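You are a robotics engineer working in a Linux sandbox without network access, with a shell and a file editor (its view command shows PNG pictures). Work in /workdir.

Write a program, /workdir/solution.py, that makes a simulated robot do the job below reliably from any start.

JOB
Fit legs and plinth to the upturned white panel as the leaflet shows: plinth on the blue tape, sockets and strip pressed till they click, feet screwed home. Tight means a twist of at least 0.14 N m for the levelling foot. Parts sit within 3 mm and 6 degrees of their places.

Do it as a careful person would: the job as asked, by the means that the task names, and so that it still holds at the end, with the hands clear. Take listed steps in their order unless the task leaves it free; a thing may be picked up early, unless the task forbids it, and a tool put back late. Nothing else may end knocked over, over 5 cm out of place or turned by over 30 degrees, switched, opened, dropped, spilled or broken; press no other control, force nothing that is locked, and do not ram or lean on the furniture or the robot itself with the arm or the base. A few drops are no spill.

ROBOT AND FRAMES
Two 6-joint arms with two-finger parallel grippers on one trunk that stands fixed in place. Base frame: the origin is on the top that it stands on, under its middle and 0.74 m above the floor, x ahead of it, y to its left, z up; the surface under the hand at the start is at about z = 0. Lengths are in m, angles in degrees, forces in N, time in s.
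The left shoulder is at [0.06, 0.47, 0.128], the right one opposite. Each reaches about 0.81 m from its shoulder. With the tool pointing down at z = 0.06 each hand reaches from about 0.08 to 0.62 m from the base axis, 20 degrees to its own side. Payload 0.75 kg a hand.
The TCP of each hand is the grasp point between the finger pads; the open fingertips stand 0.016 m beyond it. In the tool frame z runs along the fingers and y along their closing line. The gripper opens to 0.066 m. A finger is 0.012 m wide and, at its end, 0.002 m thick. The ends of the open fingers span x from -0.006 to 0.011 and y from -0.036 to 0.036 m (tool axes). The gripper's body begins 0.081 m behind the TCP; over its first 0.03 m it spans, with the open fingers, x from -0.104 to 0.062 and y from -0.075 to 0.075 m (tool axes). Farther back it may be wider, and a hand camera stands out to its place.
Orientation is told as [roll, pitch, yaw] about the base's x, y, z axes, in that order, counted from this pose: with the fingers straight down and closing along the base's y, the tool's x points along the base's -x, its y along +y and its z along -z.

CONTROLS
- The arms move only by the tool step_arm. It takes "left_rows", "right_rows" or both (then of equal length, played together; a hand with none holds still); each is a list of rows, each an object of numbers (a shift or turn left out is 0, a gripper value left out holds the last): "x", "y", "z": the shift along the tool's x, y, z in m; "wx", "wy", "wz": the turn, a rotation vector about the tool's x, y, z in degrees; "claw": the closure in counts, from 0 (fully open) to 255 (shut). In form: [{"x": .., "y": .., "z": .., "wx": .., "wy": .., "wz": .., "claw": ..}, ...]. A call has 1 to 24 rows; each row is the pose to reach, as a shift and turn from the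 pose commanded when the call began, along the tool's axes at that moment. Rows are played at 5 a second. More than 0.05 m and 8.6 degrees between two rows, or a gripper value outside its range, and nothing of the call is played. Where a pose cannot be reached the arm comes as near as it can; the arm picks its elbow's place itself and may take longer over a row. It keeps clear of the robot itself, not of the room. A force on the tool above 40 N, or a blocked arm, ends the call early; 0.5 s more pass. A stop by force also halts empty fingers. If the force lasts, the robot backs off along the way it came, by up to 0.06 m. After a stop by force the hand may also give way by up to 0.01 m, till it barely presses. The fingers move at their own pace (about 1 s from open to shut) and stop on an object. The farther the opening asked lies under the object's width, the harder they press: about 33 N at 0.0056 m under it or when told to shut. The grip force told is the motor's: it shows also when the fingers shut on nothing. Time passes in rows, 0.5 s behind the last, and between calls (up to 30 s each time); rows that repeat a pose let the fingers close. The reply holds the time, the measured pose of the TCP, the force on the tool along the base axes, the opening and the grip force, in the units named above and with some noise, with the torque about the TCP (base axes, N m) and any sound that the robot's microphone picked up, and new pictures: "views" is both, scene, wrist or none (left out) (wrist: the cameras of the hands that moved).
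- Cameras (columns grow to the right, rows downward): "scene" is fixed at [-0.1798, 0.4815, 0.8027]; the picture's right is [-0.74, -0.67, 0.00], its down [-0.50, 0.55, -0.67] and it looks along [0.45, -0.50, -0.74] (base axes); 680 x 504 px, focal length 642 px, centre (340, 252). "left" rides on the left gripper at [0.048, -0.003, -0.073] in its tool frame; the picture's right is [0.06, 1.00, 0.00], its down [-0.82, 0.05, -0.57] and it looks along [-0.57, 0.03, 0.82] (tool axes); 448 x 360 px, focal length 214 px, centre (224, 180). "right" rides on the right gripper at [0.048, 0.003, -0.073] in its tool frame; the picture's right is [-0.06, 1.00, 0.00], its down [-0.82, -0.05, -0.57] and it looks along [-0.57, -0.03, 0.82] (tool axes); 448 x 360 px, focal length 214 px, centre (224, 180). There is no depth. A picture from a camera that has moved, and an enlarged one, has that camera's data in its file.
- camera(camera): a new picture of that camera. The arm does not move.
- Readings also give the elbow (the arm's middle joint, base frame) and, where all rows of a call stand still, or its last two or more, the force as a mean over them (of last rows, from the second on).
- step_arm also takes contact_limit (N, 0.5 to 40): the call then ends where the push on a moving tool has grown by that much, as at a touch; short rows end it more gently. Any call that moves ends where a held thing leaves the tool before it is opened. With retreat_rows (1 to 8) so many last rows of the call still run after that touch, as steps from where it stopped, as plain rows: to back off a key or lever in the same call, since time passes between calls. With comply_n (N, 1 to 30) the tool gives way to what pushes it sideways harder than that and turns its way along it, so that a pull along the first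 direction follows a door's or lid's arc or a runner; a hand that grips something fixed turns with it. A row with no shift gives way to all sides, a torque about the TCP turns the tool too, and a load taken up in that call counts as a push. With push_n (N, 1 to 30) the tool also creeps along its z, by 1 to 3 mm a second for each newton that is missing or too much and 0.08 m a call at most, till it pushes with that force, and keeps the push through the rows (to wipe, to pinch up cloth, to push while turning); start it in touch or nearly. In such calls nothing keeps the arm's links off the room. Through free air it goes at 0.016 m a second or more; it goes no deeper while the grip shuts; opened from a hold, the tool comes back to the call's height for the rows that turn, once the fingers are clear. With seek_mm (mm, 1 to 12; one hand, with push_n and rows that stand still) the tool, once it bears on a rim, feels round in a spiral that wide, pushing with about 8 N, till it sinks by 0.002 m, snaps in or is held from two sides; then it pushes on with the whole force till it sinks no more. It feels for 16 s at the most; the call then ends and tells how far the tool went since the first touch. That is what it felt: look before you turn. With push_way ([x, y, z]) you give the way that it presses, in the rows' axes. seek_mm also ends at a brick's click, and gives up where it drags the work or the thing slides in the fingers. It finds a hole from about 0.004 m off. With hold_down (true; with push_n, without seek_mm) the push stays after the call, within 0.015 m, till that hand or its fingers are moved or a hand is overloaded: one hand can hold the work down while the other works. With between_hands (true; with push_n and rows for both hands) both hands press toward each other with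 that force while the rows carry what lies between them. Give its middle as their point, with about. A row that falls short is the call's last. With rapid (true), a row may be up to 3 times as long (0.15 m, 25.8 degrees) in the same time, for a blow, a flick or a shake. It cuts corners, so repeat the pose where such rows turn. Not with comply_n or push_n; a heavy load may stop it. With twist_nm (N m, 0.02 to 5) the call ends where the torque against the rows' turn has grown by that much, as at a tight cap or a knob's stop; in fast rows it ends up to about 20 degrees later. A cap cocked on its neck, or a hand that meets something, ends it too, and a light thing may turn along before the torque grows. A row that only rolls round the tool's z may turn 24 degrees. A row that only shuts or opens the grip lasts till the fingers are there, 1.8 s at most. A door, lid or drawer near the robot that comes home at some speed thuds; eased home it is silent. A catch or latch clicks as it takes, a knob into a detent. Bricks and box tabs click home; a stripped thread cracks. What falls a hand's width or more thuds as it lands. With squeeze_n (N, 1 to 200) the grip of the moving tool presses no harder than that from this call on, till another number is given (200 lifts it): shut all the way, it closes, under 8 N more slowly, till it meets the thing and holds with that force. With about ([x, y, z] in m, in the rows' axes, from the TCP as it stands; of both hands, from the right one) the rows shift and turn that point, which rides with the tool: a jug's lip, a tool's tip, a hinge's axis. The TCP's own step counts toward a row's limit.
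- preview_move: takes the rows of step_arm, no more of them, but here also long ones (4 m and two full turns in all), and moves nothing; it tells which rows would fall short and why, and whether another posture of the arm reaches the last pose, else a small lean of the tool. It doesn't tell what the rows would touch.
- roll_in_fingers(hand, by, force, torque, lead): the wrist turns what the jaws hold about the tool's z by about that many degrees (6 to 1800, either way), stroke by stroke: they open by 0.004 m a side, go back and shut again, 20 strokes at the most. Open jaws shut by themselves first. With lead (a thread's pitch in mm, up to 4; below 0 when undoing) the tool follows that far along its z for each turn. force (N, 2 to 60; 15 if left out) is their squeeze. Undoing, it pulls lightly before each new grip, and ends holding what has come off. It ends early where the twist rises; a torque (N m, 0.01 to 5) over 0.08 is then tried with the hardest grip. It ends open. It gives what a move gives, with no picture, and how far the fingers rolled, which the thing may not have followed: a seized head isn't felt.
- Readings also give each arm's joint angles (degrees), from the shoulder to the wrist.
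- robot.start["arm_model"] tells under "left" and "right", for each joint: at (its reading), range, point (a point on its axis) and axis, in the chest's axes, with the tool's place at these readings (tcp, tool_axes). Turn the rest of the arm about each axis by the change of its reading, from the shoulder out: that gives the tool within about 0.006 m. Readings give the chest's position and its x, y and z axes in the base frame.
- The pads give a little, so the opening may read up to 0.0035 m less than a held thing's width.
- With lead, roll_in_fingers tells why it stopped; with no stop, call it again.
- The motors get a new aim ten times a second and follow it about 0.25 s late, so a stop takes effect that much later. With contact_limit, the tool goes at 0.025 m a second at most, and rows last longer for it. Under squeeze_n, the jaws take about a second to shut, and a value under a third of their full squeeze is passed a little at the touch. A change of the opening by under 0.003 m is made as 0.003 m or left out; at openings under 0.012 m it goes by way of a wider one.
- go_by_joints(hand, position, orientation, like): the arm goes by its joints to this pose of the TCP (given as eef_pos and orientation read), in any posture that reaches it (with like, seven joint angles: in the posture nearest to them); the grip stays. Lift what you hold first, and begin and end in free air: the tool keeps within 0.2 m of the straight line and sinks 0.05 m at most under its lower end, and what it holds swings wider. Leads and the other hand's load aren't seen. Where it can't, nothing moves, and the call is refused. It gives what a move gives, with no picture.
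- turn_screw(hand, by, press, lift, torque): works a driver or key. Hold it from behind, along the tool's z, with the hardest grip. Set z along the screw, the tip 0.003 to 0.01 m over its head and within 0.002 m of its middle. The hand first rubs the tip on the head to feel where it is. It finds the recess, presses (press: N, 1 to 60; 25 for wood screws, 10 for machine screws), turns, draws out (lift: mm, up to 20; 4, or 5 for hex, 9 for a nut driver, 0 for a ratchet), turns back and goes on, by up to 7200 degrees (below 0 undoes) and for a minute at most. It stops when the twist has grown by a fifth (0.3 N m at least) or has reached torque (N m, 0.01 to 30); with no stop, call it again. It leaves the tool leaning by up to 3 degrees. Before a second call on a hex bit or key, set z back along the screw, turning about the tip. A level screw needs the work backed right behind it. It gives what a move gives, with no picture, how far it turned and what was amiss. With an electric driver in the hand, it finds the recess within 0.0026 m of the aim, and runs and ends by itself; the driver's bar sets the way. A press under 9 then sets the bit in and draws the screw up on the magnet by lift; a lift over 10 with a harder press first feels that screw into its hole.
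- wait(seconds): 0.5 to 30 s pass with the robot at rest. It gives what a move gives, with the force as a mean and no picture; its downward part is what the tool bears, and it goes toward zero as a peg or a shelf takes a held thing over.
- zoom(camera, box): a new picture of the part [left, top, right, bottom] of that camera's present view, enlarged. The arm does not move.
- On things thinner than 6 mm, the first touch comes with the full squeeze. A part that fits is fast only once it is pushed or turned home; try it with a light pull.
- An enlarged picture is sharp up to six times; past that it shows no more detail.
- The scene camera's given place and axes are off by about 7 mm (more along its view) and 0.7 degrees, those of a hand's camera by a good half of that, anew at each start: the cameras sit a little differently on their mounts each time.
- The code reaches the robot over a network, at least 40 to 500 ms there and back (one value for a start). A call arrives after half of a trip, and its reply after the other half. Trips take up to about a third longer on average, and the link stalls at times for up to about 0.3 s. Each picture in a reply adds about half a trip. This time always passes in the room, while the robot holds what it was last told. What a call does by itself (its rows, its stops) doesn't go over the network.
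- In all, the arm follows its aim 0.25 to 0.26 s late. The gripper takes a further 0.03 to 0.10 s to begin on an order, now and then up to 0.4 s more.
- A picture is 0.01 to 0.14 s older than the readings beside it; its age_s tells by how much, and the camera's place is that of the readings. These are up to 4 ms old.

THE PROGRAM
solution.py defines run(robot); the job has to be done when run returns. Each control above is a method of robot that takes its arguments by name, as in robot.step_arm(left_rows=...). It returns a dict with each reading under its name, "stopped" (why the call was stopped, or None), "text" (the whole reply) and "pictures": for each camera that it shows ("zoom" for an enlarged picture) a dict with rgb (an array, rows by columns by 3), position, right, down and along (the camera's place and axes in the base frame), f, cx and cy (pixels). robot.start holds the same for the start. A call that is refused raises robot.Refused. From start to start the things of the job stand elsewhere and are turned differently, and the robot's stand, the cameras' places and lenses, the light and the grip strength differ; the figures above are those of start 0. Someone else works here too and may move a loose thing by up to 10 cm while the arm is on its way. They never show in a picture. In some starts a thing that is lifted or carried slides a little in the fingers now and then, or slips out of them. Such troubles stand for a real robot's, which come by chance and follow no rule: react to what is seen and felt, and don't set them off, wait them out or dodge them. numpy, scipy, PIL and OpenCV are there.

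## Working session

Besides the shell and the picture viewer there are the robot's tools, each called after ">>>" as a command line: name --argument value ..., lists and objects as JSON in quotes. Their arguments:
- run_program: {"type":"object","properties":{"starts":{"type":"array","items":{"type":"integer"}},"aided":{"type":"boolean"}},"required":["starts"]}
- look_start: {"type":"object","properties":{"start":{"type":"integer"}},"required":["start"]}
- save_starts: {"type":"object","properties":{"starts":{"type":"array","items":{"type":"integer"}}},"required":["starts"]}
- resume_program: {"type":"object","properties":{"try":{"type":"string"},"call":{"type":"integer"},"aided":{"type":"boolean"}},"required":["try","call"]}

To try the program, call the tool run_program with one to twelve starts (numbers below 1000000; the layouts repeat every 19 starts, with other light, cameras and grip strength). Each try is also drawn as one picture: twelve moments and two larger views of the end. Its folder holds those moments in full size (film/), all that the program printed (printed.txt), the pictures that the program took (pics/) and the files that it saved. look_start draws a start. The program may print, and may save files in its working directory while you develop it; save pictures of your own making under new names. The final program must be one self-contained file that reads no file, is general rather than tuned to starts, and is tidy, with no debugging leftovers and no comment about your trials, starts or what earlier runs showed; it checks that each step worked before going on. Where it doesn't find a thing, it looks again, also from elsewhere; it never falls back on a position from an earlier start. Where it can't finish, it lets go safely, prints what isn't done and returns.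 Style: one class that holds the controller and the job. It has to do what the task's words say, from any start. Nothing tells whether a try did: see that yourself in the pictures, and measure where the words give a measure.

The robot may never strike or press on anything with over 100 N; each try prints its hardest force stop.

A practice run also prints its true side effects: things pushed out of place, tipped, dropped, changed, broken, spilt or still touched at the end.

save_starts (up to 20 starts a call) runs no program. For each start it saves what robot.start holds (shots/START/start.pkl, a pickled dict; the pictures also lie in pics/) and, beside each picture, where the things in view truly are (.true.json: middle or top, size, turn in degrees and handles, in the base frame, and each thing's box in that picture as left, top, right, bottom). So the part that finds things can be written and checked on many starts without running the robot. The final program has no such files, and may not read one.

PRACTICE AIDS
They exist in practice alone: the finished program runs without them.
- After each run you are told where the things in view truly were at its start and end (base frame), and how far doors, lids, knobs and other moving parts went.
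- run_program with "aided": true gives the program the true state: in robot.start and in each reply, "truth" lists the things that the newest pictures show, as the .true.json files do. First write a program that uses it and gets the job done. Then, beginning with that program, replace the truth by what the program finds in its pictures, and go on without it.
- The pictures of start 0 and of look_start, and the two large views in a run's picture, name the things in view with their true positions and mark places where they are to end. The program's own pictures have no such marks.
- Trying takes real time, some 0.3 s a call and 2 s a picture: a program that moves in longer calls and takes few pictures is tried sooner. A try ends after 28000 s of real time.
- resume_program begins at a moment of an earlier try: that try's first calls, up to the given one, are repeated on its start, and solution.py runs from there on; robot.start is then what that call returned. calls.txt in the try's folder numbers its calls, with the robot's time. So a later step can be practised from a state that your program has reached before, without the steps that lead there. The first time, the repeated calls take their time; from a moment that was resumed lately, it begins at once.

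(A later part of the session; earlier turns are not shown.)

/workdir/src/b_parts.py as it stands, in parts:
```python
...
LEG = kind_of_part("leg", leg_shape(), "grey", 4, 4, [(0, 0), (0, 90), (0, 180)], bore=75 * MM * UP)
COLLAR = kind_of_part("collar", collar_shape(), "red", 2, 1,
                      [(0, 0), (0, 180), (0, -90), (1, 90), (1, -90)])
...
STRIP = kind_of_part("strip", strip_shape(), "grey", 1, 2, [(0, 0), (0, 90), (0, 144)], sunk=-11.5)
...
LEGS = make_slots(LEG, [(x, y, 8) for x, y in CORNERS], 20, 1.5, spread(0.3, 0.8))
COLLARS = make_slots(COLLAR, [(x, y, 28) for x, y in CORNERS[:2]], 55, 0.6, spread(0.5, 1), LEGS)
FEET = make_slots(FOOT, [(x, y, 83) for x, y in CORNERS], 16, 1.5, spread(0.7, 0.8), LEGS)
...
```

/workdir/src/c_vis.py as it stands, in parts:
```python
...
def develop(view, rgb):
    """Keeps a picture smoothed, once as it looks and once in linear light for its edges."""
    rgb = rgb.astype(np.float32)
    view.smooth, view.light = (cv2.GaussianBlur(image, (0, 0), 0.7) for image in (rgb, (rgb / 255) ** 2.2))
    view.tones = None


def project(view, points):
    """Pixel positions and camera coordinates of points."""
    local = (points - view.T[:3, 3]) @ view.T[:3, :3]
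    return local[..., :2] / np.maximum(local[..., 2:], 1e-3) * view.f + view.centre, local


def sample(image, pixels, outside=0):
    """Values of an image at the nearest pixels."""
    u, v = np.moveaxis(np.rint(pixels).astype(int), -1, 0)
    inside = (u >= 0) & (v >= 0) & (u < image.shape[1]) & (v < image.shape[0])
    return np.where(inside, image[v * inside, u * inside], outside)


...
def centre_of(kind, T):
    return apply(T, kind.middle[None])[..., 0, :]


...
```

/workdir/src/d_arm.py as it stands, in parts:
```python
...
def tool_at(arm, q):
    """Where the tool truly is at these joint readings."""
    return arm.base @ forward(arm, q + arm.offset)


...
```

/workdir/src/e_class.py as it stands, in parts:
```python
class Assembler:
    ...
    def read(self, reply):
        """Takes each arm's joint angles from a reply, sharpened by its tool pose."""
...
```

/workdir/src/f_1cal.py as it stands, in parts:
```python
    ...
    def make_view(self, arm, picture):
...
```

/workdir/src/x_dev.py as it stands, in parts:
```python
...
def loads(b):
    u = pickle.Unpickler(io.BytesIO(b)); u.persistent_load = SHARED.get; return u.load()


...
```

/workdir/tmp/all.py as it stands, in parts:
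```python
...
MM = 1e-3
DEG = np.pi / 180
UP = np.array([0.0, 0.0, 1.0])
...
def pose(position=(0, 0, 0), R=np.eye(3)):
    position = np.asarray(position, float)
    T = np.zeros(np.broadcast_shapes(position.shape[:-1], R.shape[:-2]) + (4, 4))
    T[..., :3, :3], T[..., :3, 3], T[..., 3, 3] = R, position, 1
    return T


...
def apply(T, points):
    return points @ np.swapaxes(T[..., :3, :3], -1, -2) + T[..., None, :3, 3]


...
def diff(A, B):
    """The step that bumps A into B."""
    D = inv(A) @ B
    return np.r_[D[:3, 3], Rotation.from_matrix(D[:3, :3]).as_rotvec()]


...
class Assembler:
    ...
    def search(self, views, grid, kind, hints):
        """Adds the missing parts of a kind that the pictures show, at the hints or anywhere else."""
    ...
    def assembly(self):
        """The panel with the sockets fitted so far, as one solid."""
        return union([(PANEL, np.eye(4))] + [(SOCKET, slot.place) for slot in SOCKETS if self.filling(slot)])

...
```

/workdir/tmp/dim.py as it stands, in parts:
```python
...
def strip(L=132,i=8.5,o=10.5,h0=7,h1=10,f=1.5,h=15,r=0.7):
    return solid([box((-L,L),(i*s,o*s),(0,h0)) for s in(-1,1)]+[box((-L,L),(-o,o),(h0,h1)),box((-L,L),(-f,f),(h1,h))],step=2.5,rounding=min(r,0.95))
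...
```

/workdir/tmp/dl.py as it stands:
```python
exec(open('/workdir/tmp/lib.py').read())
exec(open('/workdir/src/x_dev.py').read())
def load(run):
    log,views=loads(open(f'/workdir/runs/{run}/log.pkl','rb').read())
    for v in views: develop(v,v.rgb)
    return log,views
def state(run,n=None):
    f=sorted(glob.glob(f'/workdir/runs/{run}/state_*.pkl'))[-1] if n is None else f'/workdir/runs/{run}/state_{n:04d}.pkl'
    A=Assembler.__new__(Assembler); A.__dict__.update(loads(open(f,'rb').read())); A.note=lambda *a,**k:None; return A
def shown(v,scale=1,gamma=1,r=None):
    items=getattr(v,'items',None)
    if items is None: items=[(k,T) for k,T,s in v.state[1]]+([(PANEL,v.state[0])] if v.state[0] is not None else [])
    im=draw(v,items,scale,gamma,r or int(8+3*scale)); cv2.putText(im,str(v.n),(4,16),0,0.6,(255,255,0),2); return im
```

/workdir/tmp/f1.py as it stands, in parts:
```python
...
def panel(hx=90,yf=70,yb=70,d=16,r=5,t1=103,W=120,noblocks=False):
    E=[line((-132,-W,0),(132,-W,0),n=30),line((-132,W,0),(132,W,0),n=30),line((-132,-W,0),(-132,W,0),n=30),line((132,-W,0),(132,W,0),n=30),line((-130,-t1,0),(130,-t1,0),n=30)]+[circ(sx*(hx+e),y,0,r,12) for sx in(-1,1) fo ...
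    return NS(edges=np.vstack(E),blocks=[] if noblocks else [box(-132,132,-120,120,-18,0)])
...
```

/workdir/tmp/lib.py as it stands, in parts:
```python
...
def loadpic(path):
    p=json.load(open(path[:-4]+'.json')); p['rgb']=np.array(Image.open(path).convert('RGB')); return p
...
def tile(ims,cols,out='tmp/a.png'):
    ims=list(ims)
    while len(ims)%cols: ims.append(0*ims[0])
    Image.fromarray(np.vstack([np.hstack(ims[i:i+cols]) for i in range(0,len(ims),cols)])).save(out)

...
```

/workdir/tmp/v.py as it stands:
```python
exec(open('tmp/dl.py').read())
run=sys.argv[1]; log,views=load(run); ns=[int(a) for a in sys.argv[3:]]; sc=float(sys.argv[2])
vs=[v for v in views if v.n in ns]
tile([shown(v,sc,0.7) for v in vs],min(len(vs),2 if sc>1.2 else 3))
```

```bash
cd /workdir && export OMP_NUM_THREADS=1 OPENBLAS_NUM_THREADS=1; echo == 18; grep -v -E "tighten|turned|checkpoint|^ " runs/023_start18/notes.txt | awk '/^\[271 /{f=1} f' | awk '/^\[411 /{exit} 1' | cut -c1-170; echo == 15;  grep -v -E "checkpoint|^ " runs/023_start15/notes.txt | grep -B32 "does not get tight" | cut -c1-170; grep -B3 "collar is not where" -a runs/023_start15/notes.txt | head -3;  grep "pick look" runs/023_start15/notes.txt | sed -n 9,11p
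```

```text
== 18
[271 0s] panel support=0.81 n=364 off=[-0.1  0.1 -0.1 -0.   0.  -0. ]
[271 0s] sits support=0.89 n=62 off=[ 0.  -0.  -0.1 -0.2 -0.2 -0.3]
[271 0s] MOVE collar cost=1.63 arm=right at=[ 467.3 -226.2   21.4] to=[ 275.4 -106.4   46. ] stop=False
[273 0s] pick look merit=0.88 moved=[-0.4 -0.7  0.6 -0.1  0.  -0.2]
[276 475s] gripped width=34.8 miss=[-0.   0.3 -0.7  0.1  0.1  0.1]
[279 0s] grasp firm=0.87 n=166 d=[-0.6 -0.6 -0.1 -0.1  0.  -0. ] slid=0.86 e=[-0.8 -0.7  0.1 -0.2  0.1 -0.1]
[279 0s] panel support=0.76 n=223 off=[ 0.8 -1.  -0.1 -0.  -0.  -0.4]
[279 0s] host support=0.74 n=7 off=[-0.7  0.3 -0.2 -0.2 -0.5 -0.1]
[281 0s] grasp firm=0.86 n=162 d=[-0.8 -0.6  0.1 -0.1  0.   0. ] slid=0.87 e=[-0.8 -0.7  0.1 -0.2  0.3  0. ]
[281 0s] panel support=0.8 n=125 off=[-0.3  0.   0.3 -0.  -0.  -0.1]
[281 0s] host support=0.66 n=32 off=[-0.7  1.4 -0.3 -1.  -0.5 -0.1]
[289 494s] align miss=0.47 nudges=8
[289 494s] hover at=[-0.5  0.5 60.1  0.5  0.5  0.1] F=[ 2.   1.8 -0.1] width=34.8
[290 497s] sunk at=[-0.2  0.3 53.6  0.1 -0.2  0.1] F=[0.6 1.  1.7] width=34.8
[291 499s] sunk at=[ 0.5  0.4 52.4  0.1 -0.5  0.1] F=[0.4 1.3 2.1] width=34.8
[293 0s] grasp firm=0.88 n=166 d=[-0.8 -0.7  0.1 -0.1  0.  -0. ] slid=0.88 e=[-0.9 -0.7  0.2 -0.2  0.2 -0.1]
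[293 0s] panel support=0.78 n=122 off=[-0.  -0.   0.2 -0.  -0.  -0. ]
[293 0s] host support=0.53 n=31 off=[-0.4  1.6 -0.3 -1.2 -0.3  0. ]
[298 508s] align miss=0.46 nudges=5
[298 508s] hover at=[-0.5 -0.2 58.8  0.4  0.6 -0.3] F=[-0.4  1.1 -1.9] width=34.8
[299 510s] sunk at=[-0.  -0.1 53.2  0.1 -0.1 -0.3] F=[0.7 0.2 2. ] width=34.8
[300 512s] sunk at=[ 0.1  0.3 52.9  0.2 -0.2 -0.3] F=[0.9 0.4 5.1] width=34.8
[302 0s] grasp firm=0.89 n=166 d=[-0.8 -0.7  0.1 -0.1  0.  -0.1] slid=0.89 e=[-0.9 -0.7  0.2 -0.2  0.2 -0.1]
[302 0s] panel support=0.79 n=127 off=[-0.   0.1  0.2 -0.  -0.  -0. ]
[302 0s] host support=0.56 n=31 off=[-0.4  1.7 -0.3 -1.2 -0.3  0.1]
[304 517s] align miss=0.41 nudges=2
[304 517s] hover at=[-0.4  0.9 59.6  0.8  0.7 -0.1] F=[ 1.3  3.1 -0.1] width=34.8
[305 520s] sunk at=[ 0.1  1.  53.   0.4 -0.1 -0. ] F=[ 0.1 -1.8  0.6] width=34.8
[306 522s] sunk at=[ 0.7  1.1 52.4  0.4 -0.3 -0. ] F=[-1.3 -1.7  4. ] width=34.8
[308 0s] grasp firm=0.87 n=162 d=[-0.8 -0.6  0.1 -0.1  0.   0. ] slid=0.87 e=[-0.9 -0.7  0.2 -0.3  0.2 -0. ]
[308 0s] panel support=0.79 n=122 off=[ 0.1 -0.1  0.2 -0.  -0.   0. ]
[308 0s] host support=0.66 n=32 off=[-0.6  1.6 -0.3 -1.2 -0.4  0.2]
[311 528s] align miss=0.32 nudges=3
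[311 528s] hover at=[-0.1 -0.4 59.4  0.4  0.7  0.1] F=[3.5 3.3 1.5] width=34.8
[312 530s] sunk at=[ 0.3 -0.3 53.2  0.1 -0.   0.2] F=[0.5 1.7 0.7] width=34.8
[313 533s] sunk at=[ 0.7  0.  52.9  0.2 -0.2  0.2] F=[-1.5 -2.4 -1. ] width=34.8
[315 0s] grasp firm=0.89 n=166 d=[-0.8 -0.7  0.1 -0.2  0.  -0. ] slid=0.89 e=[-0.8 -0.7  0.1 -0.3  0.2 -0. ]
[315 0s] panel support=0.79 n=126 off=[-0.1  0.  -0.  -0.  -0.  -0. ]
[315 0s] host support=0.59 n=32 off=[-0.5  1.7 -0.3 -1.2 -0.3  0.3]
[320 541s] align miss=0.49 nudges=5
[320 541s] hover at=[ 0.3  0.  59.2  0.6  0.9  0.2] F=[3.2 4.  1.5] width=34.8
[321 544s] sunk at=[ 1.2 -0.1 49.4 -0.  -0.3  0.2] F=[2.8 4.  0.5] width=34.8
[322 548s] down at=[0.1 0.4 0.1 0.1 0.1 0.2] F=[0.1 0.9 6.3] width=34.8
[325 0s] panel support=0.94 n=82 off=[-0.4  0.8  0.2 -0.  -0.   0.4]
[325 0s] sits support=0.78 n=49 off=[-0.7  3.  -0.4 -0.6 -1.1  1. ]
[325 0s] SETBACK why=Traceback (most recent call last):
RuntimeError: the collar does not sit in its place

[373 661s] track support=0.71 n=4630 off=[ 0.1 -0.1  0.2 -0.1 -0.   0.1]
[373 661s] parts n=17 p=plinth 0.81 strip 0.85 grille 0.88 collar 0.91 collar 0.77 foot 0.85 foot 0.82 foot 0.82 foot 0.81
[373 661s] MOVE collar cost=1.09 arm=right at=[ 275.1 -105.5   46.3] to=[ 275.2 -106.6   46. ] stop=False
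[375 0s] pick look merit=0.85 moved=[ 0.2  0.   0.  -0.  -0.  -0.3]
[378 700s] gripped width=34.8 miss=[ 0.1 -0.5 -0.2  0.  -0.1 -0.2]
[381 0s] grasp firm=0.87 n=168 d=[-0.1 -0.  -0.4 -0.2 -0.   0.3] slid=0.88 e=[-0.  -0.  -0.4 -0.4 -0.2  0.3]
[381 0s] panel support=0.86 n=300 off=[ 0.1 -0.1  0.2  0.  -0.  -0. ]
[381 0s] host support=0.87 n=6 off=[-0.5  1.7 -0.3 -1.2 -0.3  0.3]
[383 0s] grasp firm=0.85 n=168 d=[-0.  -0.  -0.4 -0.2 -0.   0.3] slid=0.85 e=[-0.1 -0.1 -0.4 -0.4 -0.6  0.4]
[383 0s] panel support=0.82 n=248 off=[ 0.2  0.1  0.5 -0.  -0.  -0. ]
[383 0s] host support=0.62 n=32 off=[ 0.2  0.1 -0.4 -0.1  0.2  0.4]
[385 712s] align miss=0.29 nudges=2
[385 712s] hover at=[ 0.1 -0.  55.1 -0.4  0.   0.1] F=[ 1.1  0.8 -0.6] width=34.8
[386 714s] sunk at=[ 0.1  0.1 50.1 -0.6 -0.4  0.1] F=[2.6 3.9 0.2] width=34.8
[387 719s] down at=[-0.5  0.1  0.2  0.2  0.3 -0.1] F=[0.7 0.6 2.7] width=34.8
[390 0s] panel support=0.86 n=262 off=[-0.2  0.1  0.3 -0.  -0.  -0. ]
[390 0s] sits support=0.94 n=85 off=[-0.2  0.2 -0.1  0.4 -0.4  0.4]
[390 0s] MOVE collar cost=5.18 arm=right at=[ 467.8 -310.3   22.2] to=[274.   73.3  46. ] stop=False
[392 0s] pick look merit=0.9 moved=[ 0.1  0.2  0.   0.  -0.   0.2]
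[395 733s] gripped width=34.8 miss=[ 0.3 -0.2  0.3  0.   0.2 -0.1]
[398 0s] grasp firm=0.87 n=160 d=[-0.1 -0.1 -0.2  0.  -0.   0.1] slid=0.88 e=[-0.1 -0.1 -0.3  0.1 -0.1  0.1]
[398 0s] panel support=0.79 n=210 off=[-0.4  0.2  0.1  0.   0.   0.2]
[398 0s] host support=0.95 n=49 off=[ 0.1 -0.5 -0.1  0.4  0.1  0. ]
[400 0s] grasp firm=0.85 n=160 d=[-0.1 -0.1 -0.2  0.  -0.1  0.1] slid=0.85 e=[-0.1 -0.1 -0.2  0.1 -0.3  0.2]
[400 0s] panel support=0.8 n=237 off=[ 0.4  0.1 -0.1  0.  -0.  -0. ]
[400 0s] host support=0.88 n=21 off=[ 0.1 -1.  -0.1  0.7  0.1  0.1]
[406 751s] align miss=0.36 nudges=6
[406 751s] hover at=[ 0.2 -0.3 54.8 -0.1 -0.2 -0.2] F=[-1.  -3.3 -3.4] width=34.8
[407 752s] sunk at=[ 1.4 -0.9 49.4 -0.4 -0.8 -0.3] F=[ -3.1 -10.1  -4.4] width=34.8
[408 757s] down at=[ 0.6  0.3 -0.5  0.2  0.   0.1] F=[2.  5.4 1.3] width=34.8
== 15
[623 1320s] tighten q=-10.72 twist=0.23 M=0.26 F=[-4.5  3.4  9.2] width=37.1
[624 1321s] tighten q=-9.72 twist=0.25 M=0.23 F=[-3.6  2.7  8.3] width=37.1
[625 1322s] tighten q=-8.73 twist=0.25 M=0.21 F=[-3.   3.2  8.4] width=37.1
[626 1323s] tighten q=-7.72 twist=0.25 M=0.29 F=[-3.6  2.7  8.9] width=36.7
[627 1324s] tighten q=-6.83 twist=0.28 M=0.31 F=[-3.8  2.7  8. ] width=36.7
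[628 1325s] tighten q=-5.82 twist=0.25 M=0.28 F=[-2.6  2.8  8.9] width=36.7
[629 1327s] tighten q=-3.82 twist=0.03 M=0.05 F=[-1.5  1.2 11.3] width=34.2
[630 1328s] tighten q=-2.03 twist=0.07 M=0.04 F=[ 4.3 -5.1 17.9] width=33.5
[631 1330s] step_arm stop=stopped in row 2 (left hand): the held thing left the tool; the commanded pose is now the measured one text=['stopped in row 2 (left hand): the 
[632 1331s] tighten q=-0.03 twist=-0.01 M=0.01 F=[-3.1  3.3 -1.5] width=0.0
[633 1332s] tighten q=1.87 twist=0.05 M=0.02 F=[ 2.6 -2.1  1.7] width=0.0
[634 1333s] tighten q=3.88 twist=0.02 M=0.06 F=[-3.1  4.  -3.3] width=0.0
[635 1334s] tighten q=5.47 twist=0.12 M=0.05 F=[-7.   8.4 -4.5] width=0.0
[636 1335s] tighten q=7.56 twist=0.01 M=0.03 F=[ 0.1 -0.3  1.8] width=0.0
[637 1336s] tighten q=9.38 twist=0.07 M=0.05 F=[-1.3  1.5 -0.6] width=0.0
[638 1338s] tighten q=11.07 twist=0.1 M=-0.02 F=[-2.6  0.9  0.4] width=0.0
[639 1339s] tighten q=12.98 twist=0.05 M=0.02 F=[-0.8  1.6  0. ] width=0.0
[640 1340s] tighten q=14.78 twist=0.07 M=0.03 F=[ 1.8 -1.2  0.8] width=0.0
[641 1341s] tighten q=16.57 twist=0.07 M=0.06 F=[ 2.2 -0.9  2.7] width=0.0
[642 1342s] tighten q=18.48 twist=0.05 M=0.03 F=[ 2.4 -1.5  1.2] width=0.0
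[643 1343s] tighten q=20.19 twist=0.09 M=0.05 F=[-4.7  5.6 -2.4] width=0.0
[644 1344s] tighten q=22.09 twist=0.05 M=0.06 F=[-7.5 10.8 -3.4] width=0.0
[645 1345s] tighten q=23.65 twist=0.12 M=0.01 F=[-2.1  3.3 -0.9] width=0.0
[646 1346s] tighten q=25.24 twist=0.12 M=0.04 F=[0.7 0.7 2.5] width=0.0
[647 1347s] tighten q=26.94 twist=0.09 M=0.03 F=[0.  1.  1.7] width=0.0
[648 1348s] tighten q=28.56 twist=0.11 M=0.05 F=[ 6.3 -4.8  6.4] width=0.0
[649 1349s] tighten q=30.27 twist=0.09 M=0.01 F=[ 3.1 -3.   4.3] width=0.0
[650 1350s] tighten q=31.77 twist=0.14 M=0.05 F=[ 5.2 -3.3  4.9] width=0.0
[651 1351s] tighten q=33.37 twist=0.12 M=0.04 F=[ 4.3 -3.   4.7] width=0.0
[652 1352s] tighten q=35.08 twist=0.09 M=0.0 F=[ 5.  -2.9  5.1] width=0.0
[655 1361s] turned left=0.0 lag=0.02 F=[ 6.7 -8.   5.8] width=0.0 z=-3.65
[657 1365s] SETBACK why=Traceback (most recent call last):
RuntimeError: a foot does not get tight
    ~~~~~~~~~~~~~~^^^^^^
  File "solution.py", line 1329, in reach_for
    raise RuntimeError("the %s is not where it was" % part.kind.name)
[253 0s] pick look merit=-0.1 moved=[-3.2  6.5 -0.4 -0.  -0.   1.8]
[304 0s] pick look merit=0.9 moved=[-0.3 -0.3  0.1 -0.1  0.  -0.1]
[324 0s] pick look merit=0.88 moved=[-0.3 -0.4 -0.1 -0.2 -0.   0.2]
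```

```bash
cd /workdir && export OMP_NUM_THREADS=1 OPENBLAS_NUM_THREADS=1; cat tmp/lib.py; python3 tmp/v.py 023_start4 1.3 585 685 708 718
```

```text
import sys,pickle,glob,json,time,os
from PIL import Image
open('/workdir/tmp/all.py','w').write(''.join(open(f).read() for f in sorted(glob.glob('/workdir/src/[a-f]_*.py')))); exec(compile(open('/workdir/tmp/all.py').read(),'/workdir/tmp/all.py','exec'))
np.set_printoptions(precision=2,suppress=True,linewidth=180)
def campose(p): return pose(p['position'],Rotation.from_matrix(np.c_[p['right'],p['down'],p['along']]).as_matrix())
def mkview(p,T=None):
    v=Record(T=campose(p) if T is None else T,f=p['f'],centre=np.array([p['cx'],p['cy']])-0.5,rgb=p['rgb'],smooth=cv2.GaussianBlur(p['rgb'].astype(np.float32),(0,0),0.7),clear=np.pad(np.ones((p['rgb'].shape[0]-6,p['rgb'].shape[1]-6),np.uint8),3)); develop(v,p['rgb']); return v
def loadpic(path):
    p=json.load(open(path[:-4]+'.json')); p['rgb']=np.array(Image.open(path).convert('RGB')); return p
def toolpose(r,h): return pose(r[h+'_eef_pos'],Rotation.from_euler('xyz',r[h+'_orientation'],degrees=True).as_matrix()@np.diag([-1.,1,-1]))
def draw(v,items,scale=2,gamma=1.0,r=12):
    im=cv2.resize((255*(getattr(v,'rgb',v.smooth)/255.)**gamma).astype(np.uint8),None,fx=scale,fy=scale,interpolation=cv2.INTER_CUBIC)
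    for k,(shape,T) in enumerate(items):
        m=find_edges(v,shape,T,0.001,[it for j,it in enumerate(items) if j!=k])
        if m is None: continue
        for q in project(v,apply(T,m.points))[0]:
            cv2.circle(im,tuple(((q+0.5)*scale*16-8).astype(int)),r,(0,255,0),-1,cv2.LINE_AA,4)
    return im
def tile(ims,cols,out='tmp/a.png'):
    ims=list(ims)
    while len(ims)%cols: ims.append(0*ims[0])
    Image.fromarray(np.vstack([np.hstack(ims[i:i+cols]) for i in range(0,len(ims),cols)])).save(out)

def survey(k,run='013'):
    st,sc,log=pickle.load(open(f'runs/{run}_start{k}/log.pkl','rb')); A=Assembler(Record(start=st)); views=[]
    for h,r,c in log: A.read(r); views.append(A.make_view(A.arms[h],c['pictures'][h]))
    truth={}
    for t in [t for x in [st,sc]+[c for h,r,c in log] for t in (x.get('truth') or [])]:
        if 'centre' in t: truth[(t['name'],tuple(np.round(t['centre'],2)))]=t
    return A,views,list(truth.values())
```

View /workdir/tmp/a.png

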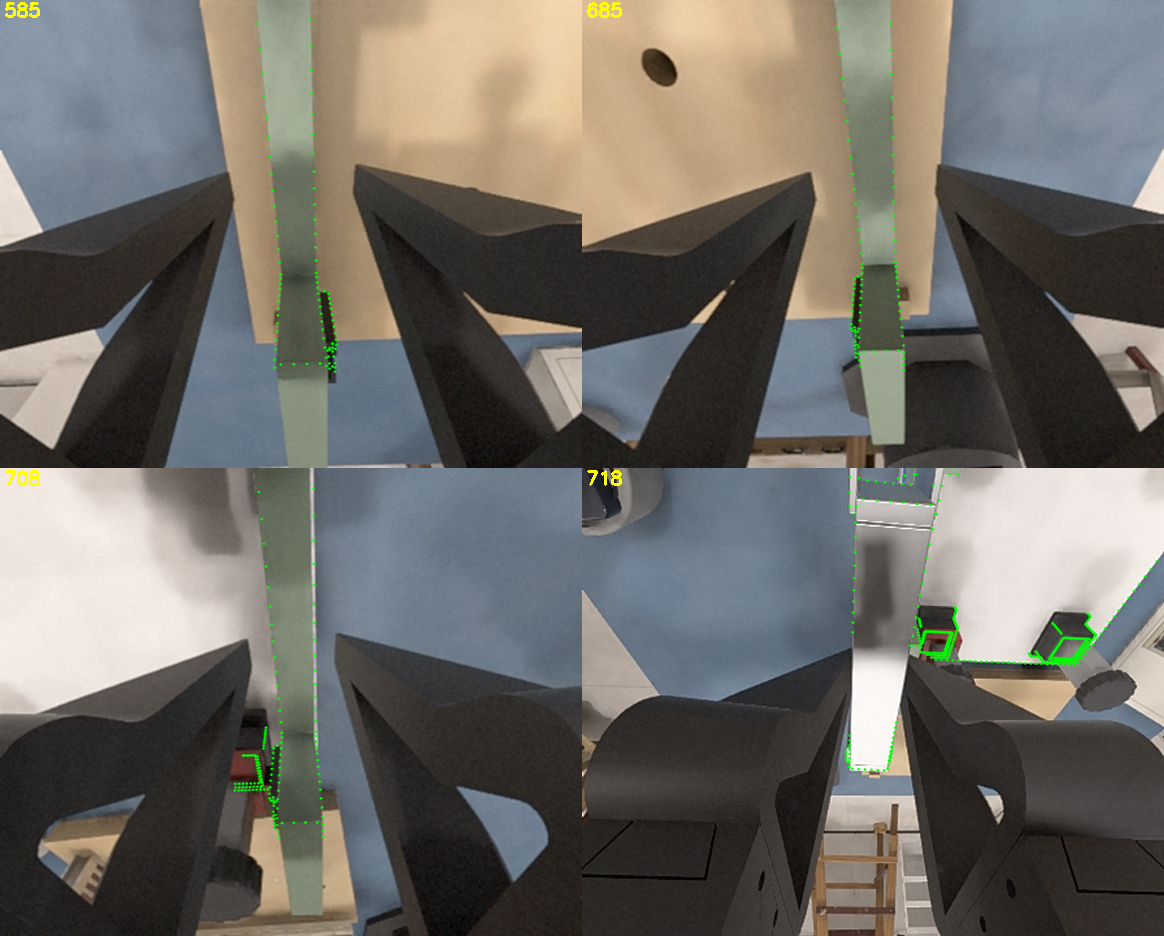

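```bash
cd /workdir && python3 - <<'E'
import re
for s in (1,2,4,6,11,15,18):
    out=[];cur=None
    for l in open(f'runs/023_start{s}/notes.txt'):
        if ' turning ' in l:
            cur=dict(h=l.split('turning')[1].strip(),w=[],t=[],q=[],tw=[],z=[]); out.append(cur)
        m=re.search(r'tighten q=(\S+) twist=(\S+) M=(\S+) .*width=(\S+)',l)
        if m: cur['q'].append(float(m[1]));cur['t'].append(float(m[2]));cur['w'].append(float(m[4]))
        m=re.search(r'turned .*width=(\S+) z=(\S+)',l)
        if m: cur['tw'].append(float(m[1])); cur['z'].append(float(m[2]))
    for c in out:
        print(s,c['h'],'runw',min(c['tw']),'z',round(c['z'][0]),round(c['z'][-1]),'| n',len(c['t']),'dq',round(c['q'][-1]-c['q'][0]) if c['q'] else None,'w',c['w'][0],c['w'][-1],' '.join('%d'%round(t*100) for t in c['t'][:45]))
E
```

```text
1 arm=right stroke=144.0 lean=0.0 runw 40.6 z 9 0 | n 22 dq 24 w 40.2 40.2 16 12 11 10 20 16 23 17 24 22 23 18 22 21 28 25 27 28 23 25 24 31
1 arm=right stroke=144.0 lean=0.0 runw 40.2 z 9 1 | n 14 dq 16 w 39.8 39.8 9 9 11 14 12 16 17 24 20 27 29 22 31 30
1 arm=left stroke=144.0 lean=0.0 runw 40.2 z 9 2 | n 22 dq 24 w 39.8 39.8 11 8 12 14 13 13 15 19 20 21 22 26 27 26 25 26 26 29 29 29 31 30
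1 arm=left stroke=144.0 lean=3.0 runw 39.8 z 8 1 | n 23 dq 28 w 39.8 39.8 11 5 3 9 13 13 12 16 14 18 18 21 21 18 25 22 23 29 25 25 21 32 30
2 arm=right stroke=144.0 lean=0.0 runw 39.9 z 8 -1 | n 22 dq 24 w 39.9 39.9 11 9 14 12 13 18 16 19 18 21 23 21 25 26 25 26 28 30 27 29 30 31
2 arm=left stroke=144.0 lean=0.0 runw 40.3 z 10 0 | n 20 dq 22 w 40.3 40.3 7 8 9 15 13 16 21 20 21 19 23 20 26 25 23 28 30 25 30 31
2 arm=right stroke=144.0 lean=0.0 runw 40.5 z 9 2 | n 23 dq 25 w 40.1 40.1 15 7 15 19 15 17 19 16 20 20 22 21 25 25 28 27 28 28 30 29 28 28 33
2 arm=left stroke=144.0 lean=0.0 runw 40.1 z 9 -1 | n 22 dq 24 w 40.1 40.1 15 10 9 12 19 12 16 24 18 18 28 20 23 30 21 32 26 31 25 32 25 31
4 arm=right stroke=144.0 lean=0.0 runw 40.1 z 10 -1 | n 20 dq 21 w 40.1 40.1 12 14 16 11 21 17 18 17 26 21 25 23 25 24 29 25 30 28 26 30
4 arm=left stroke=144.0 lean=0.0 runw 40.1 z 9 1 | n 20 dq 24 w 39.8 40.0 11 12 12 12 5 16 16 13 20 16 18 22 21 24 26 26 25 24 28 34
4 arm=right stroke=144.0 lean=0.0 runw 40.1 z 9 2 | n 20 dq 23 w 39.6 39.6 12 9 14 12 16 13 14 17 19 23 24 24 25 25 25 23 28 28 32 30
4 arm=left stroke=144.0 lean=3.0 runw 39.6 z 7 1 | n 22 dq 24 w 39.8 39.8 14 13 17 14 14 19 14 23 16 21 21 23 25 21 25 23 27 28 28 30 30 29
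6 arm=right stroke=144.0 lean=0.0 runw 39.8 z 9 3 | n 19 dq 21 w 39.1 39.1 13 14 14 15 17 14 20 15 21 23 21 25 25 26 18 28 28 30 31
6 arm=left stroke=144.0 lean=0.0 runw 39.8 z 9 -3 | n 16 dq 17 w 40.5 40.5 10 14 14 19 18 16 21 23 22 23 21 27 28 26 32 30
6 arm=left stroke=144.0 lean=0.0 runw 40.5 z 10 -2 | n 18 dq 20 w 39.8 39.8 9 12 16 15 18 18 21 21 20 23 24 20 24 23 27 23 30 35
6 arm=right stroke=144.0 lean=0.0 runw 40.1 z 9 0 | n 20 dq 22 w 40.1 40.1 12 13 15 16 14 17 19 21 21 24 24 25 28 23 27 26 27 26 31 26
11 arm=left stroke=144.0 lean=0.0 runw 39.9 z 8 0 | n 19 dq 21 w 40.3 40.3 12 14 12 12 16 16 20 23 17 24 25 25 28 27 28 30 28 27 28
11 arm=right stroke=144.0 lean=0.0 runw 40.3 z 9 -1 | n 16 dq 18 w 40.3 40.3 14 13 13 15 16 18 19 16 21 21 19 25 25 30 28 32
11 arm=left stroke=144.0 lean=0.0 runw 40.6 z 10 3 | n 20 dq 24 w 39.5 39.5 7 7 7 12 9 19 19 16 13 17 23 25 25 25 25 22 26 26 29 32
11 arm=right stroke=144.0 lean=0.0 runw 40.6 z 10 0 | n 17 dq 17 w 39.9 39.9 6 14 18 16 20 20 19 22 21 21 28 24 29 30 27 31 32
15 arm=right stroke=144.0 lean=0.0 runw 40.3 z 9 -2 | n 18 dq 19 w 40.0 40.0 9 13 14 14 19 20 21 21 20 24 24 28 25 30 25 31 29 32
15 arm=left stroke=144.0 lean=0.0 runw 40.3 z 9 0 | n 21 dq 24 w 40.0 40.0 7 18 7 11 13 14 19 15 17 22 21 20 29 20 24 26 27 30 28 31 31
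15 arm=right stroke=144.0 lean=0.0 runw 40.3 z 9 0 | n 20 dq 23 w 40.0 40.0 6 8 9 12 14 15 16 18 19 20 17 34 22 28 22 25 25 28 25 38
15 arm=left stroke=72.0 lean=6.0 runw 0.0 z 6 -4 | n 55 dq 14 w 39.2 0.0 12 12 8 6 7 10 7 10 12 6 10 8 6 13 12 11 12 13 14 16 19 16 18 19 18 21 23 25 25 25 28 25 3 7 -1 5 2 12 1 7 10 5 7 7 5
15 arm=left stroke=72.0 lean=6.0 runw 40.0 z 1 -3 | n 2 dq 0 w 40.3 40.3 32 40
18 arm=right stroke=144.0 lean=0.0 runw 40.2 z 9 0 | n 15 dq 16 w 40.2 40.2 16 13 15 15 19 19 21 21 24 23 29 27 23 30 32
```

```bash
cd /workdir && export OMP_NUM_THREADS=1 OPENBLAS_NUM_THREADS=1; cat > tmp/t1.py <<'E'
exec(open('tmp/dl.py').read())
def logonly(run): return loads(open(f'/workdir/runs/{run}/log.pkl','rb').read())[0]
log=logonly('023_start15'); A=state('023_start15')
import re
ns=[int(l[1:].split()[0]) for l in open('runs/023_start15/notes.txt') if ' turning ' in l]; print(ns)
arm=A.arms['left']; foot=[p for p in A.parts if p.slot in FEET and p.T[0,3]>0.4 and p.T[1,3]>0][0] if 0 else None
c=max([A.panel@s.place for s in FEET],key=lambda T:T[0,3]+T[1,3]*-1)
for n,ctl,k,r,qs in log:
    if ns[3]+3<=n<=631 and (n<600 and n%4==0 or n>=592 and n<600 or n>600 and n%3==0):
        q,aim=qs['left']; T=tool_at(arm,q)
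        cs=[A.panel@s.place for s in FEET]; c=min(cs,key=lambda C:np.linalg.norm(C[:2,3]-T[:2,3]))
        p=(T@pose(9*MM*UP))[:3,3]
        print(n,(p-c[:3,3])*1000,'q',q/DEG,'aim-q',(aim-q)/DEG,'w',r['left_grip_width'],r['left_contact_force'])
print(c[:3,3])
E
python3 tmp/t1.py
```

```text
[356, 418, 486, 550, 705]
556 [-5.7  3.4 15.8] q [-46.2  41.8  45.3  -4.4  86.1 -37.9] aim-q [-0.  -1.6 -0.8 -0.   0.3  0.1] w 0.0536 [-2.0, 2.1, -2.6]
560 [-7.7  2.2 17.5] q [-46.3  41.6  45.2  -4.8  86.3  33.8] aim-q [ 0.1 -1.5 -0.7  0.3  0.1  0.4] w 0.0407 [-4.0, 1.4, -0.5]
564 [-7.8  1.7 19. ] q [-46.3  41.6  45.1  -4.7  86.3  33.4] aim-q [ 0.1 -1.4 -0.5  0.2  0.1  0.8] w 0.04 [3.4, -4.1, 2.4]
568 [-8.3  1.4 20.2] q [-46.3  41.4  45.2  -4.8  86.3  33.4] aim-q [ 0.1 -1.2 -0.6  0.4  0.1  0.8] w 0.0392 [-0.4, -0.5, 1.9]
572 [-8.5  3.5 18.8] q [-46.4  41.4  45.3  -4.4  86.6 -37.1] aim-q [ 0.1 -1.4 -0.3 -0.  -0.3 -0.7] w 0.0536 [-4.1, 5.2, -2.2]
576 [-8.7  3.5 18. ] q [-46.4  41.3  45.8  -4.4  86.2 -37.2] aim-q [ 0.1 -1.3 -0.8  0.   0.1 -0.6] w 0.0544 [-6.2, 7.0, -4.3]
580 [-10.7   2.7  14.3] q [-46.5  41.4  46.2  -4.6  86.   33.5] aim-q [ 0.1 -1.5 -0.7  0.2  0.2  0.7] w 0.04 [-2.2, 0.7, 0.1]
584 [-10.3   4.2  13.4] q [-46.4  41.5  46.1  -4.5  86.3 -36.9] aim-q [-0.  -1.6 -0.4  0.1 -0.2 -0.1] w 0.0536 [3.5, -3.2, 0.6]
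588 [-9.9  4.4 13.2] q [-46.4  41.3  46.5  -4.4  85.9 -37.2] aim-q [-0.  -1.4 -0.7  0.   0.2 -0.6] w 0.054 [4.4, -4.8, 1.2]
592 [-12.4   5.9  12.2] q [-46.5  40.8  47.6  -4.5  85.7  21.3] aim-q [-0.   0.8 -0.1 -0.1  0.4  0.5] w 0.0392 [6.4, -7.4, 17.5]
593 [-12.4   6.2  12.3] q [-46.4  40.8  47.6  -4.5  85.7  22.9] aim-q [-0.   0.8 -0.1 -0.1  0.4  0.5] w 0.0392 [3.7, -4.2, 15.8]
594 [-12.5   6.3  12.3] q [-46.4  40.8  47.7  -4.5  85.7  24.6] aim-q [-0.   0.9 -0.2 -0.1  0.4  0.4] w 0.0392 [-3.2, 4.6, 9.6]
595 [-12.3   6.5  12.2] q [-46.4  40.8  47.6  -4.5  85.8  26.5] aim-q [-0.1  0.8 -0.1 -0.1  0.4  0.3] w 0.0392 [0.5, 0.1, 10.7]
596 [-12.3   6.7  12.2] q [-46.4  40.8  47.6  -4.5  85.8  28.3] aim-q [-0.1  0.8 -0.1 -0.1  0.3  0.3] w 0.0392 [-1.6, 3.2, 9.1]
597 [-12.3   6.7  12.2] q [-46.4  40.8  47.6  -4.5  85.8  30. ] aim-q [-0.1  0.8 -0.1 -0.1  0.3  0.4] w 0.0392 [3.2, -1.7, 14.3]
598 [-12.3   6.8  12.2] q [-46.4  40.8  47.6  -4.5  85.8  31.8] aim-q [-0.1  0.8 -0.1 -0.1  0.3  0.3] w 0.0392 [-0.6, 0.6, 12.5]
599 [-12.3   6.8  12.2] q [-46.4  40.8  47.6  -4.5  85.8  33.5] aim-q [-0.1  0.8 -0.1 -0.1  0.3  0.4] w 0.0392 [0.3, 0.8, 12.3]
603 [-12.9   7.2  12.3] q [-46.4  40.8  47.7  -4.7  86.  -37.6] aim-q [-0.  -1.5 -0.4  0.1 -0.2 -0.2] w 0.0389 [-1.1, -0.1, 0.7]
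606 [-14.2   7.6  11.5] q [-46.4  40.5  48.4  -4.7  85.6 -35.7] aim-q [0.1 0.6 0.2 0.3 0.6 0.3] w 0.0382 [7.5, -9.8, 17.1]
609 [-15.2   7.8  11.5] q [-46.5  40.6  48.2  -4.6  86.  -30.4] aim-q [0.2 0.5 0.4 0.2 0.2 0.3] w 0.0382 [2.2, -2.8, 13.5]
612 [-14.4   8.   11.1] q [-46.5  40.5  48.3  -4.5  85.8 -25.7] aim-q [0.1 0.6 0.3 0.1 0.4 0.5] w 0.0378 [5.5, -7.7, 16.4]
615 [-14.1   8.4  10.9] q [-46.4  40.5  48.4  -4.5  85.7 -21. ] aim-q [0.1 0.6 0.2 0.1 0.5 0.6] w 0.0378 [2.6, -4.0, 14.3]
618 [-14.2   8.6  10.9] q [-46.5  40.4  48.5  -4.4  85.7 -16.9] aim-q [0.1 0.6 0.1 0.  0.5 0.7] w 0.0374 [3.2, -5.0, 15.2]
621 [-13.9   9.   10.8] q [-46.4  40.5  48.5  -4.4  85.7 -13. ] aim-q [0.1 0.6 0.1 0.  0.5 0.8] w 0.0374 [3.2, -5.8, 13.6]
624 [-14.2   9.5  11. ] q [-46.4  40.4  48.6  -4.5  85.8  -9.7] aim-q [0.  0.7 0.  0.1 0.4 1.1] w 0.0371 [-3.6, 2.7, 8.3]
627 [-14.5   9.8  10.8] q [-46.4  40.4  48.5  -4.5  86.   -6.8] aim-q [0.  0.6 0.1 0.1 0.2 1.2] w 0.0367 [-3.8, 2.7, 8.0]
630 [-14.7  10.5  10.5] q [-46.4  40.5  48.5  -4.2  86.2  -2. ] aim-q [ 0.1  0.6  0.1 -0.2  0.   0.3] w 0.0335 [4.3, -5.1, 17.9]
[0.4 0.  0.1]
```

```bash
cd /workdir && export OMP_NUM_THREADS=1 OPENBLAS_NUM_THREADS=1; ls runs/023_start18/pics | sed -n 55,140p | tr '\n' ' '; python3 - <<'E'
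from PIL import Image
import glob,numpy as np
fs=[glob.glob(f'/workdir/runs/023_start18/pics/{n}_*.png') for n in ()]
E
```

```text
094_right.json 094_right.png 097_right.json 097_right.png 102_left.json 102_left.png 109_left.json 109_left.png 111_left.json 111_left.png 123_left.json 123_left.png 125_left.json 125_left.png 133_left.json 133_left.png 135_left.json 135_left.png 149_left.json 149_left.png 152_right.json 152_right.png 159_right.json 159_right.png 162_right.json 162_right.png 173_right.json 173_right.png 175_right.json 175_right.png 183_right.json 183_right.png 190_right.json 190_right.png 199_right.json 199_right.png 201_right.json 201_right.png 212_right.json 212_right.png 216_left.json 216_left.png 224_left.json 224_left.png 226_left.json 226_left.png 240_left.json 240_left.png 243_right.json 243_right.png 250_right.json 250_right.png 252_right.json 252_right.png 265_right.json 265_right.png 268_left.json 268_left.png 276_left.json 276_left.png 278_left.json 278_left.png 284_left.json 284_left.png 289_right.json 289_right.png 296_right.json 296_right.png 298_right.json 298_right.png 309_right.json 309_right.png 311_right.json 311_right.png 318_right.json 318_right.png 320_right.json 320_right.png 332_right.json 332_right.png 342_right.json 342_right.png 348_right.json 348_right.png 356_right.json 356_right.png 
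```

```bash
cd /workdir && export OMP_NUM_THREADS=1 OPENBLAS_NUM_THREADS=1; cat >> tmp/dl.py <<'E'
def picmap(run):
    cams=[int(l.split()[0]) for l in open(f'/workdir/runs/{run}/calls.txt') if l.strip().endswith('camera')]
    pics=[f for f in sorted(glob.glob(f'/workdir/runs/{run}/pics/*.png'),key=lambda f:int(os.path.basename(f).split('_')[0])) if not os.path.basename(f).startswith('000')]
    return dict(zip(cams[-len(pics):],pics))
def reviewed(A,run,n,width):
    f=picmap(run)[n]; arm=A.arms['left' if 'left' in os.path.basename(f) else 'right']; arm.width=width; p=loadpic(f)
    v=A.make_view(arm,p); v.rgb=p['rgb']; v.n=n; return v
E
cat > tmp/t2.py <<'E'
exec(open('tmp/dl.py').read())
run='023_start18'; A=state(run,373); A0=state(run,271)
print(diff(A0.panel,A.panel)*U)
ims=[]
for n,w in ((279,.0348),(281,.0348),(325,.047),(383,.0348)):
    v=reviewed(A,run,n,w)
    v.items=[(A.assembly(),A.panel)]+[(p.kind,p.T) for p in A0.parts if p.slot and p.kind is LEG]
    v.items=[(A.assembly(),A.panel)]+[(LEG,A.panel@s.place) for s in LEGS]+([(COLLAR,A.panel@COLLARS[1].place)] if n==325 else [])
    ims.append(shown(v,1.5,0.7))
tile(ims,2)
E
python3 tmp/t2.py
```

```text
[ 0.2 -0.2  0.   0.   0.   0. ]
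```

View /workdir/tmp/a.png

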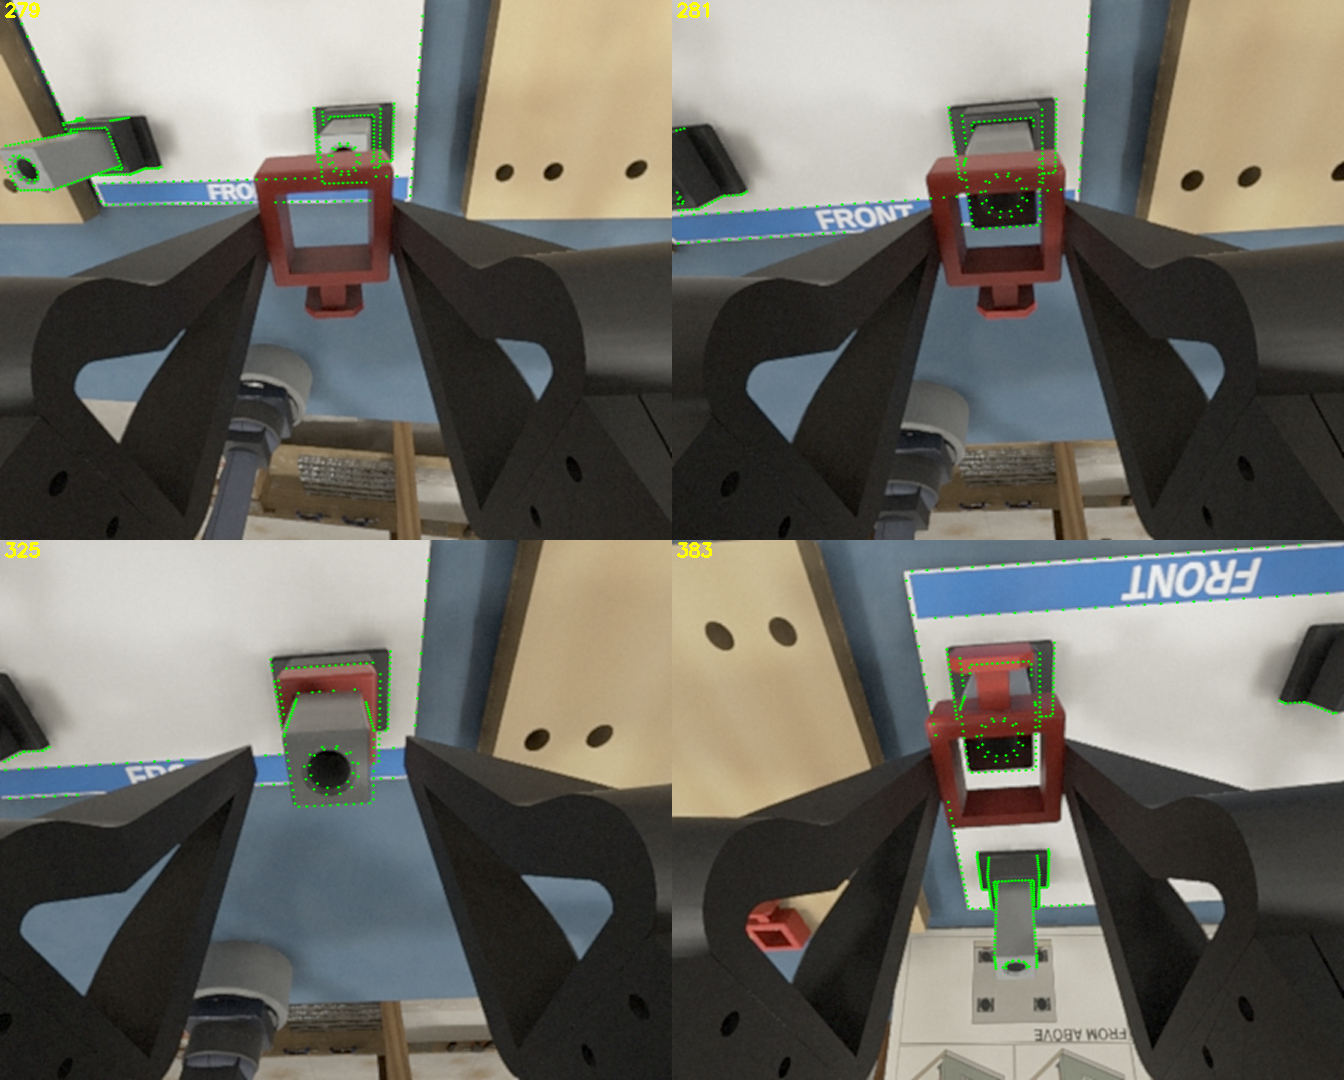

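```bash
cd /workdir && export OMP_NUM_THREADS=1 OPENBLAS_NUM_THREADS=1; cat > tmp/t3.py <<'E'
exec(open('tmp/dl.py').read())
ims=[]
for run,kind in (('023_start2',LEG),('023_start15',STRIP)):
    log,views=loads(open(f'/workdir/runs/{run}/log.pkl','rb').read()); views=views[:26]
    for v in views: develop(v,v.rgb)
    A=state(run,84)
    ps=[p for p in A.parts if p.kind is kind]
    for p in ps: print(run,p.merit,p.T[:3,3]*1000,p.T[:3,2],p.T[:3,0])
    p=min(ps,key=lambda p:p.merit)
    vs=[v for v in views if sample(v.clear, project(v, apply(p.T, kind.corners))[0]).mean() > 0.4]
    vs=sorted(vs,key=lambda v: np.linalg.norm(v.T[:3, 3] - centre_of(kind,p.T)))[:3]
    for v in vs: v.items=[(q.kind,q.T) for q in ps]; ims.append(shown(v,1.1,0.8))
    del log,views
tile(ims,3)
E
python3 tmp/t3.py; grep -v -E "^ " runs/023_start17/notes.txt | sed -n 1,200p | tail -40 | head -24 | cut -c1-170
```

```text
023_start2 0.8120392471350277 [ 309.6 -178.5   21.7] [ 0. -0.  1.] [ 1.  0. -0.]
023_start2 0.7726890904279943 [299.7 231.1  21.9] [ 0. -0.  1.] [-0.  1.  0.]
023_start2 0.7642520037509996 [296.6 315.4  21.7] [ 0. -0.  1.] [0. 1. 0.]
023_start2 0.6716571327642228 [460.6 256.5  11.4] [-0.  1. -0.] [-1. -0. -0.]
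023_start15 0.4677947722277333 [500.8  -6.9   8.2] [ 1.  -0.1  0.2] [ 0.1  1.  -0.1]
[114 0s] panel support=0.96 n=79 off=[ 0.1  0.1 -0.1  0.  -0.  -0.1]
[116 192s] align miss=0.66 nudges=2
[116 192s] hover at=[ 1.1 -0.1 14.3  0.  -0.1 -0.3] F=[-1.1  0.7 -1.5] width=34.8
[117 195s] sunk at=[-0.2  0.5  4.6  0.7  1.  -0.2] F=[ 1.4  0.4 -2.2] width=34.8
[118 196s] down at=[ 0.3 -0.1  0.6 -0.  -0.1  0.1] F=[-1.9 -2.4  5.7] width=34.8
[119 198s] press 12 at=[ 0.3  0.4  0.5  0.5 -0.3 -0.2] F=[ 5.2  2.9 11.4] width=34.8
[120 199s] press 17 at=[ 0.1  0.4  0.4  0.4 -0.4 -0.3] F=[ 8.   5.4 13.5] width=34.8
[121 200s] press 22 at=[-0.2  0.3  0.4  0.5 -0.4 -0.4] F=[10.6  6.  18.4] width=34.8
[122 202s] step_arm stop=None text=['heard: snap']
[122 202s] press 27 at=[-0.7  1.2 -0.8  0.9 -0.6 -0.6] F=[11.7  8.5 24. ] width=34.8
[126 0s] panel support=0.8 n=300 off=[ 1.6 -1.1 -0.2  0.  -0.  -0.1]
[126 0s] sits support=0.76 n=215 off=[ 0.   0.1 -0.3  0.1 -0.2 -0.1]
[126 0s] checkpoint
[126 0s] MOVE socket cost=2.38 arm=right at=[ 179.7 -374.9   10.6] to=[ 417.9 -184.8   18. ] stop=False
[128 0s] pick look merit=0.86 moved=[-0.3  0.   0.2 -0.  -0.   0.1]
[131 218s] gripped width=34.8 miss=[-0.3 -0.1  0.5 -0.1 -0.3  0.1]
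[132 220s] SETBACK why=most recent call last):
RuntimeError: the right arm has no clear way

[132 220s] checkpoint
[134 222s] SETBACK why=Traceback (most recent call last):
RuntimeError: the right arm has no clear way

[134 222s] checkpoint
```

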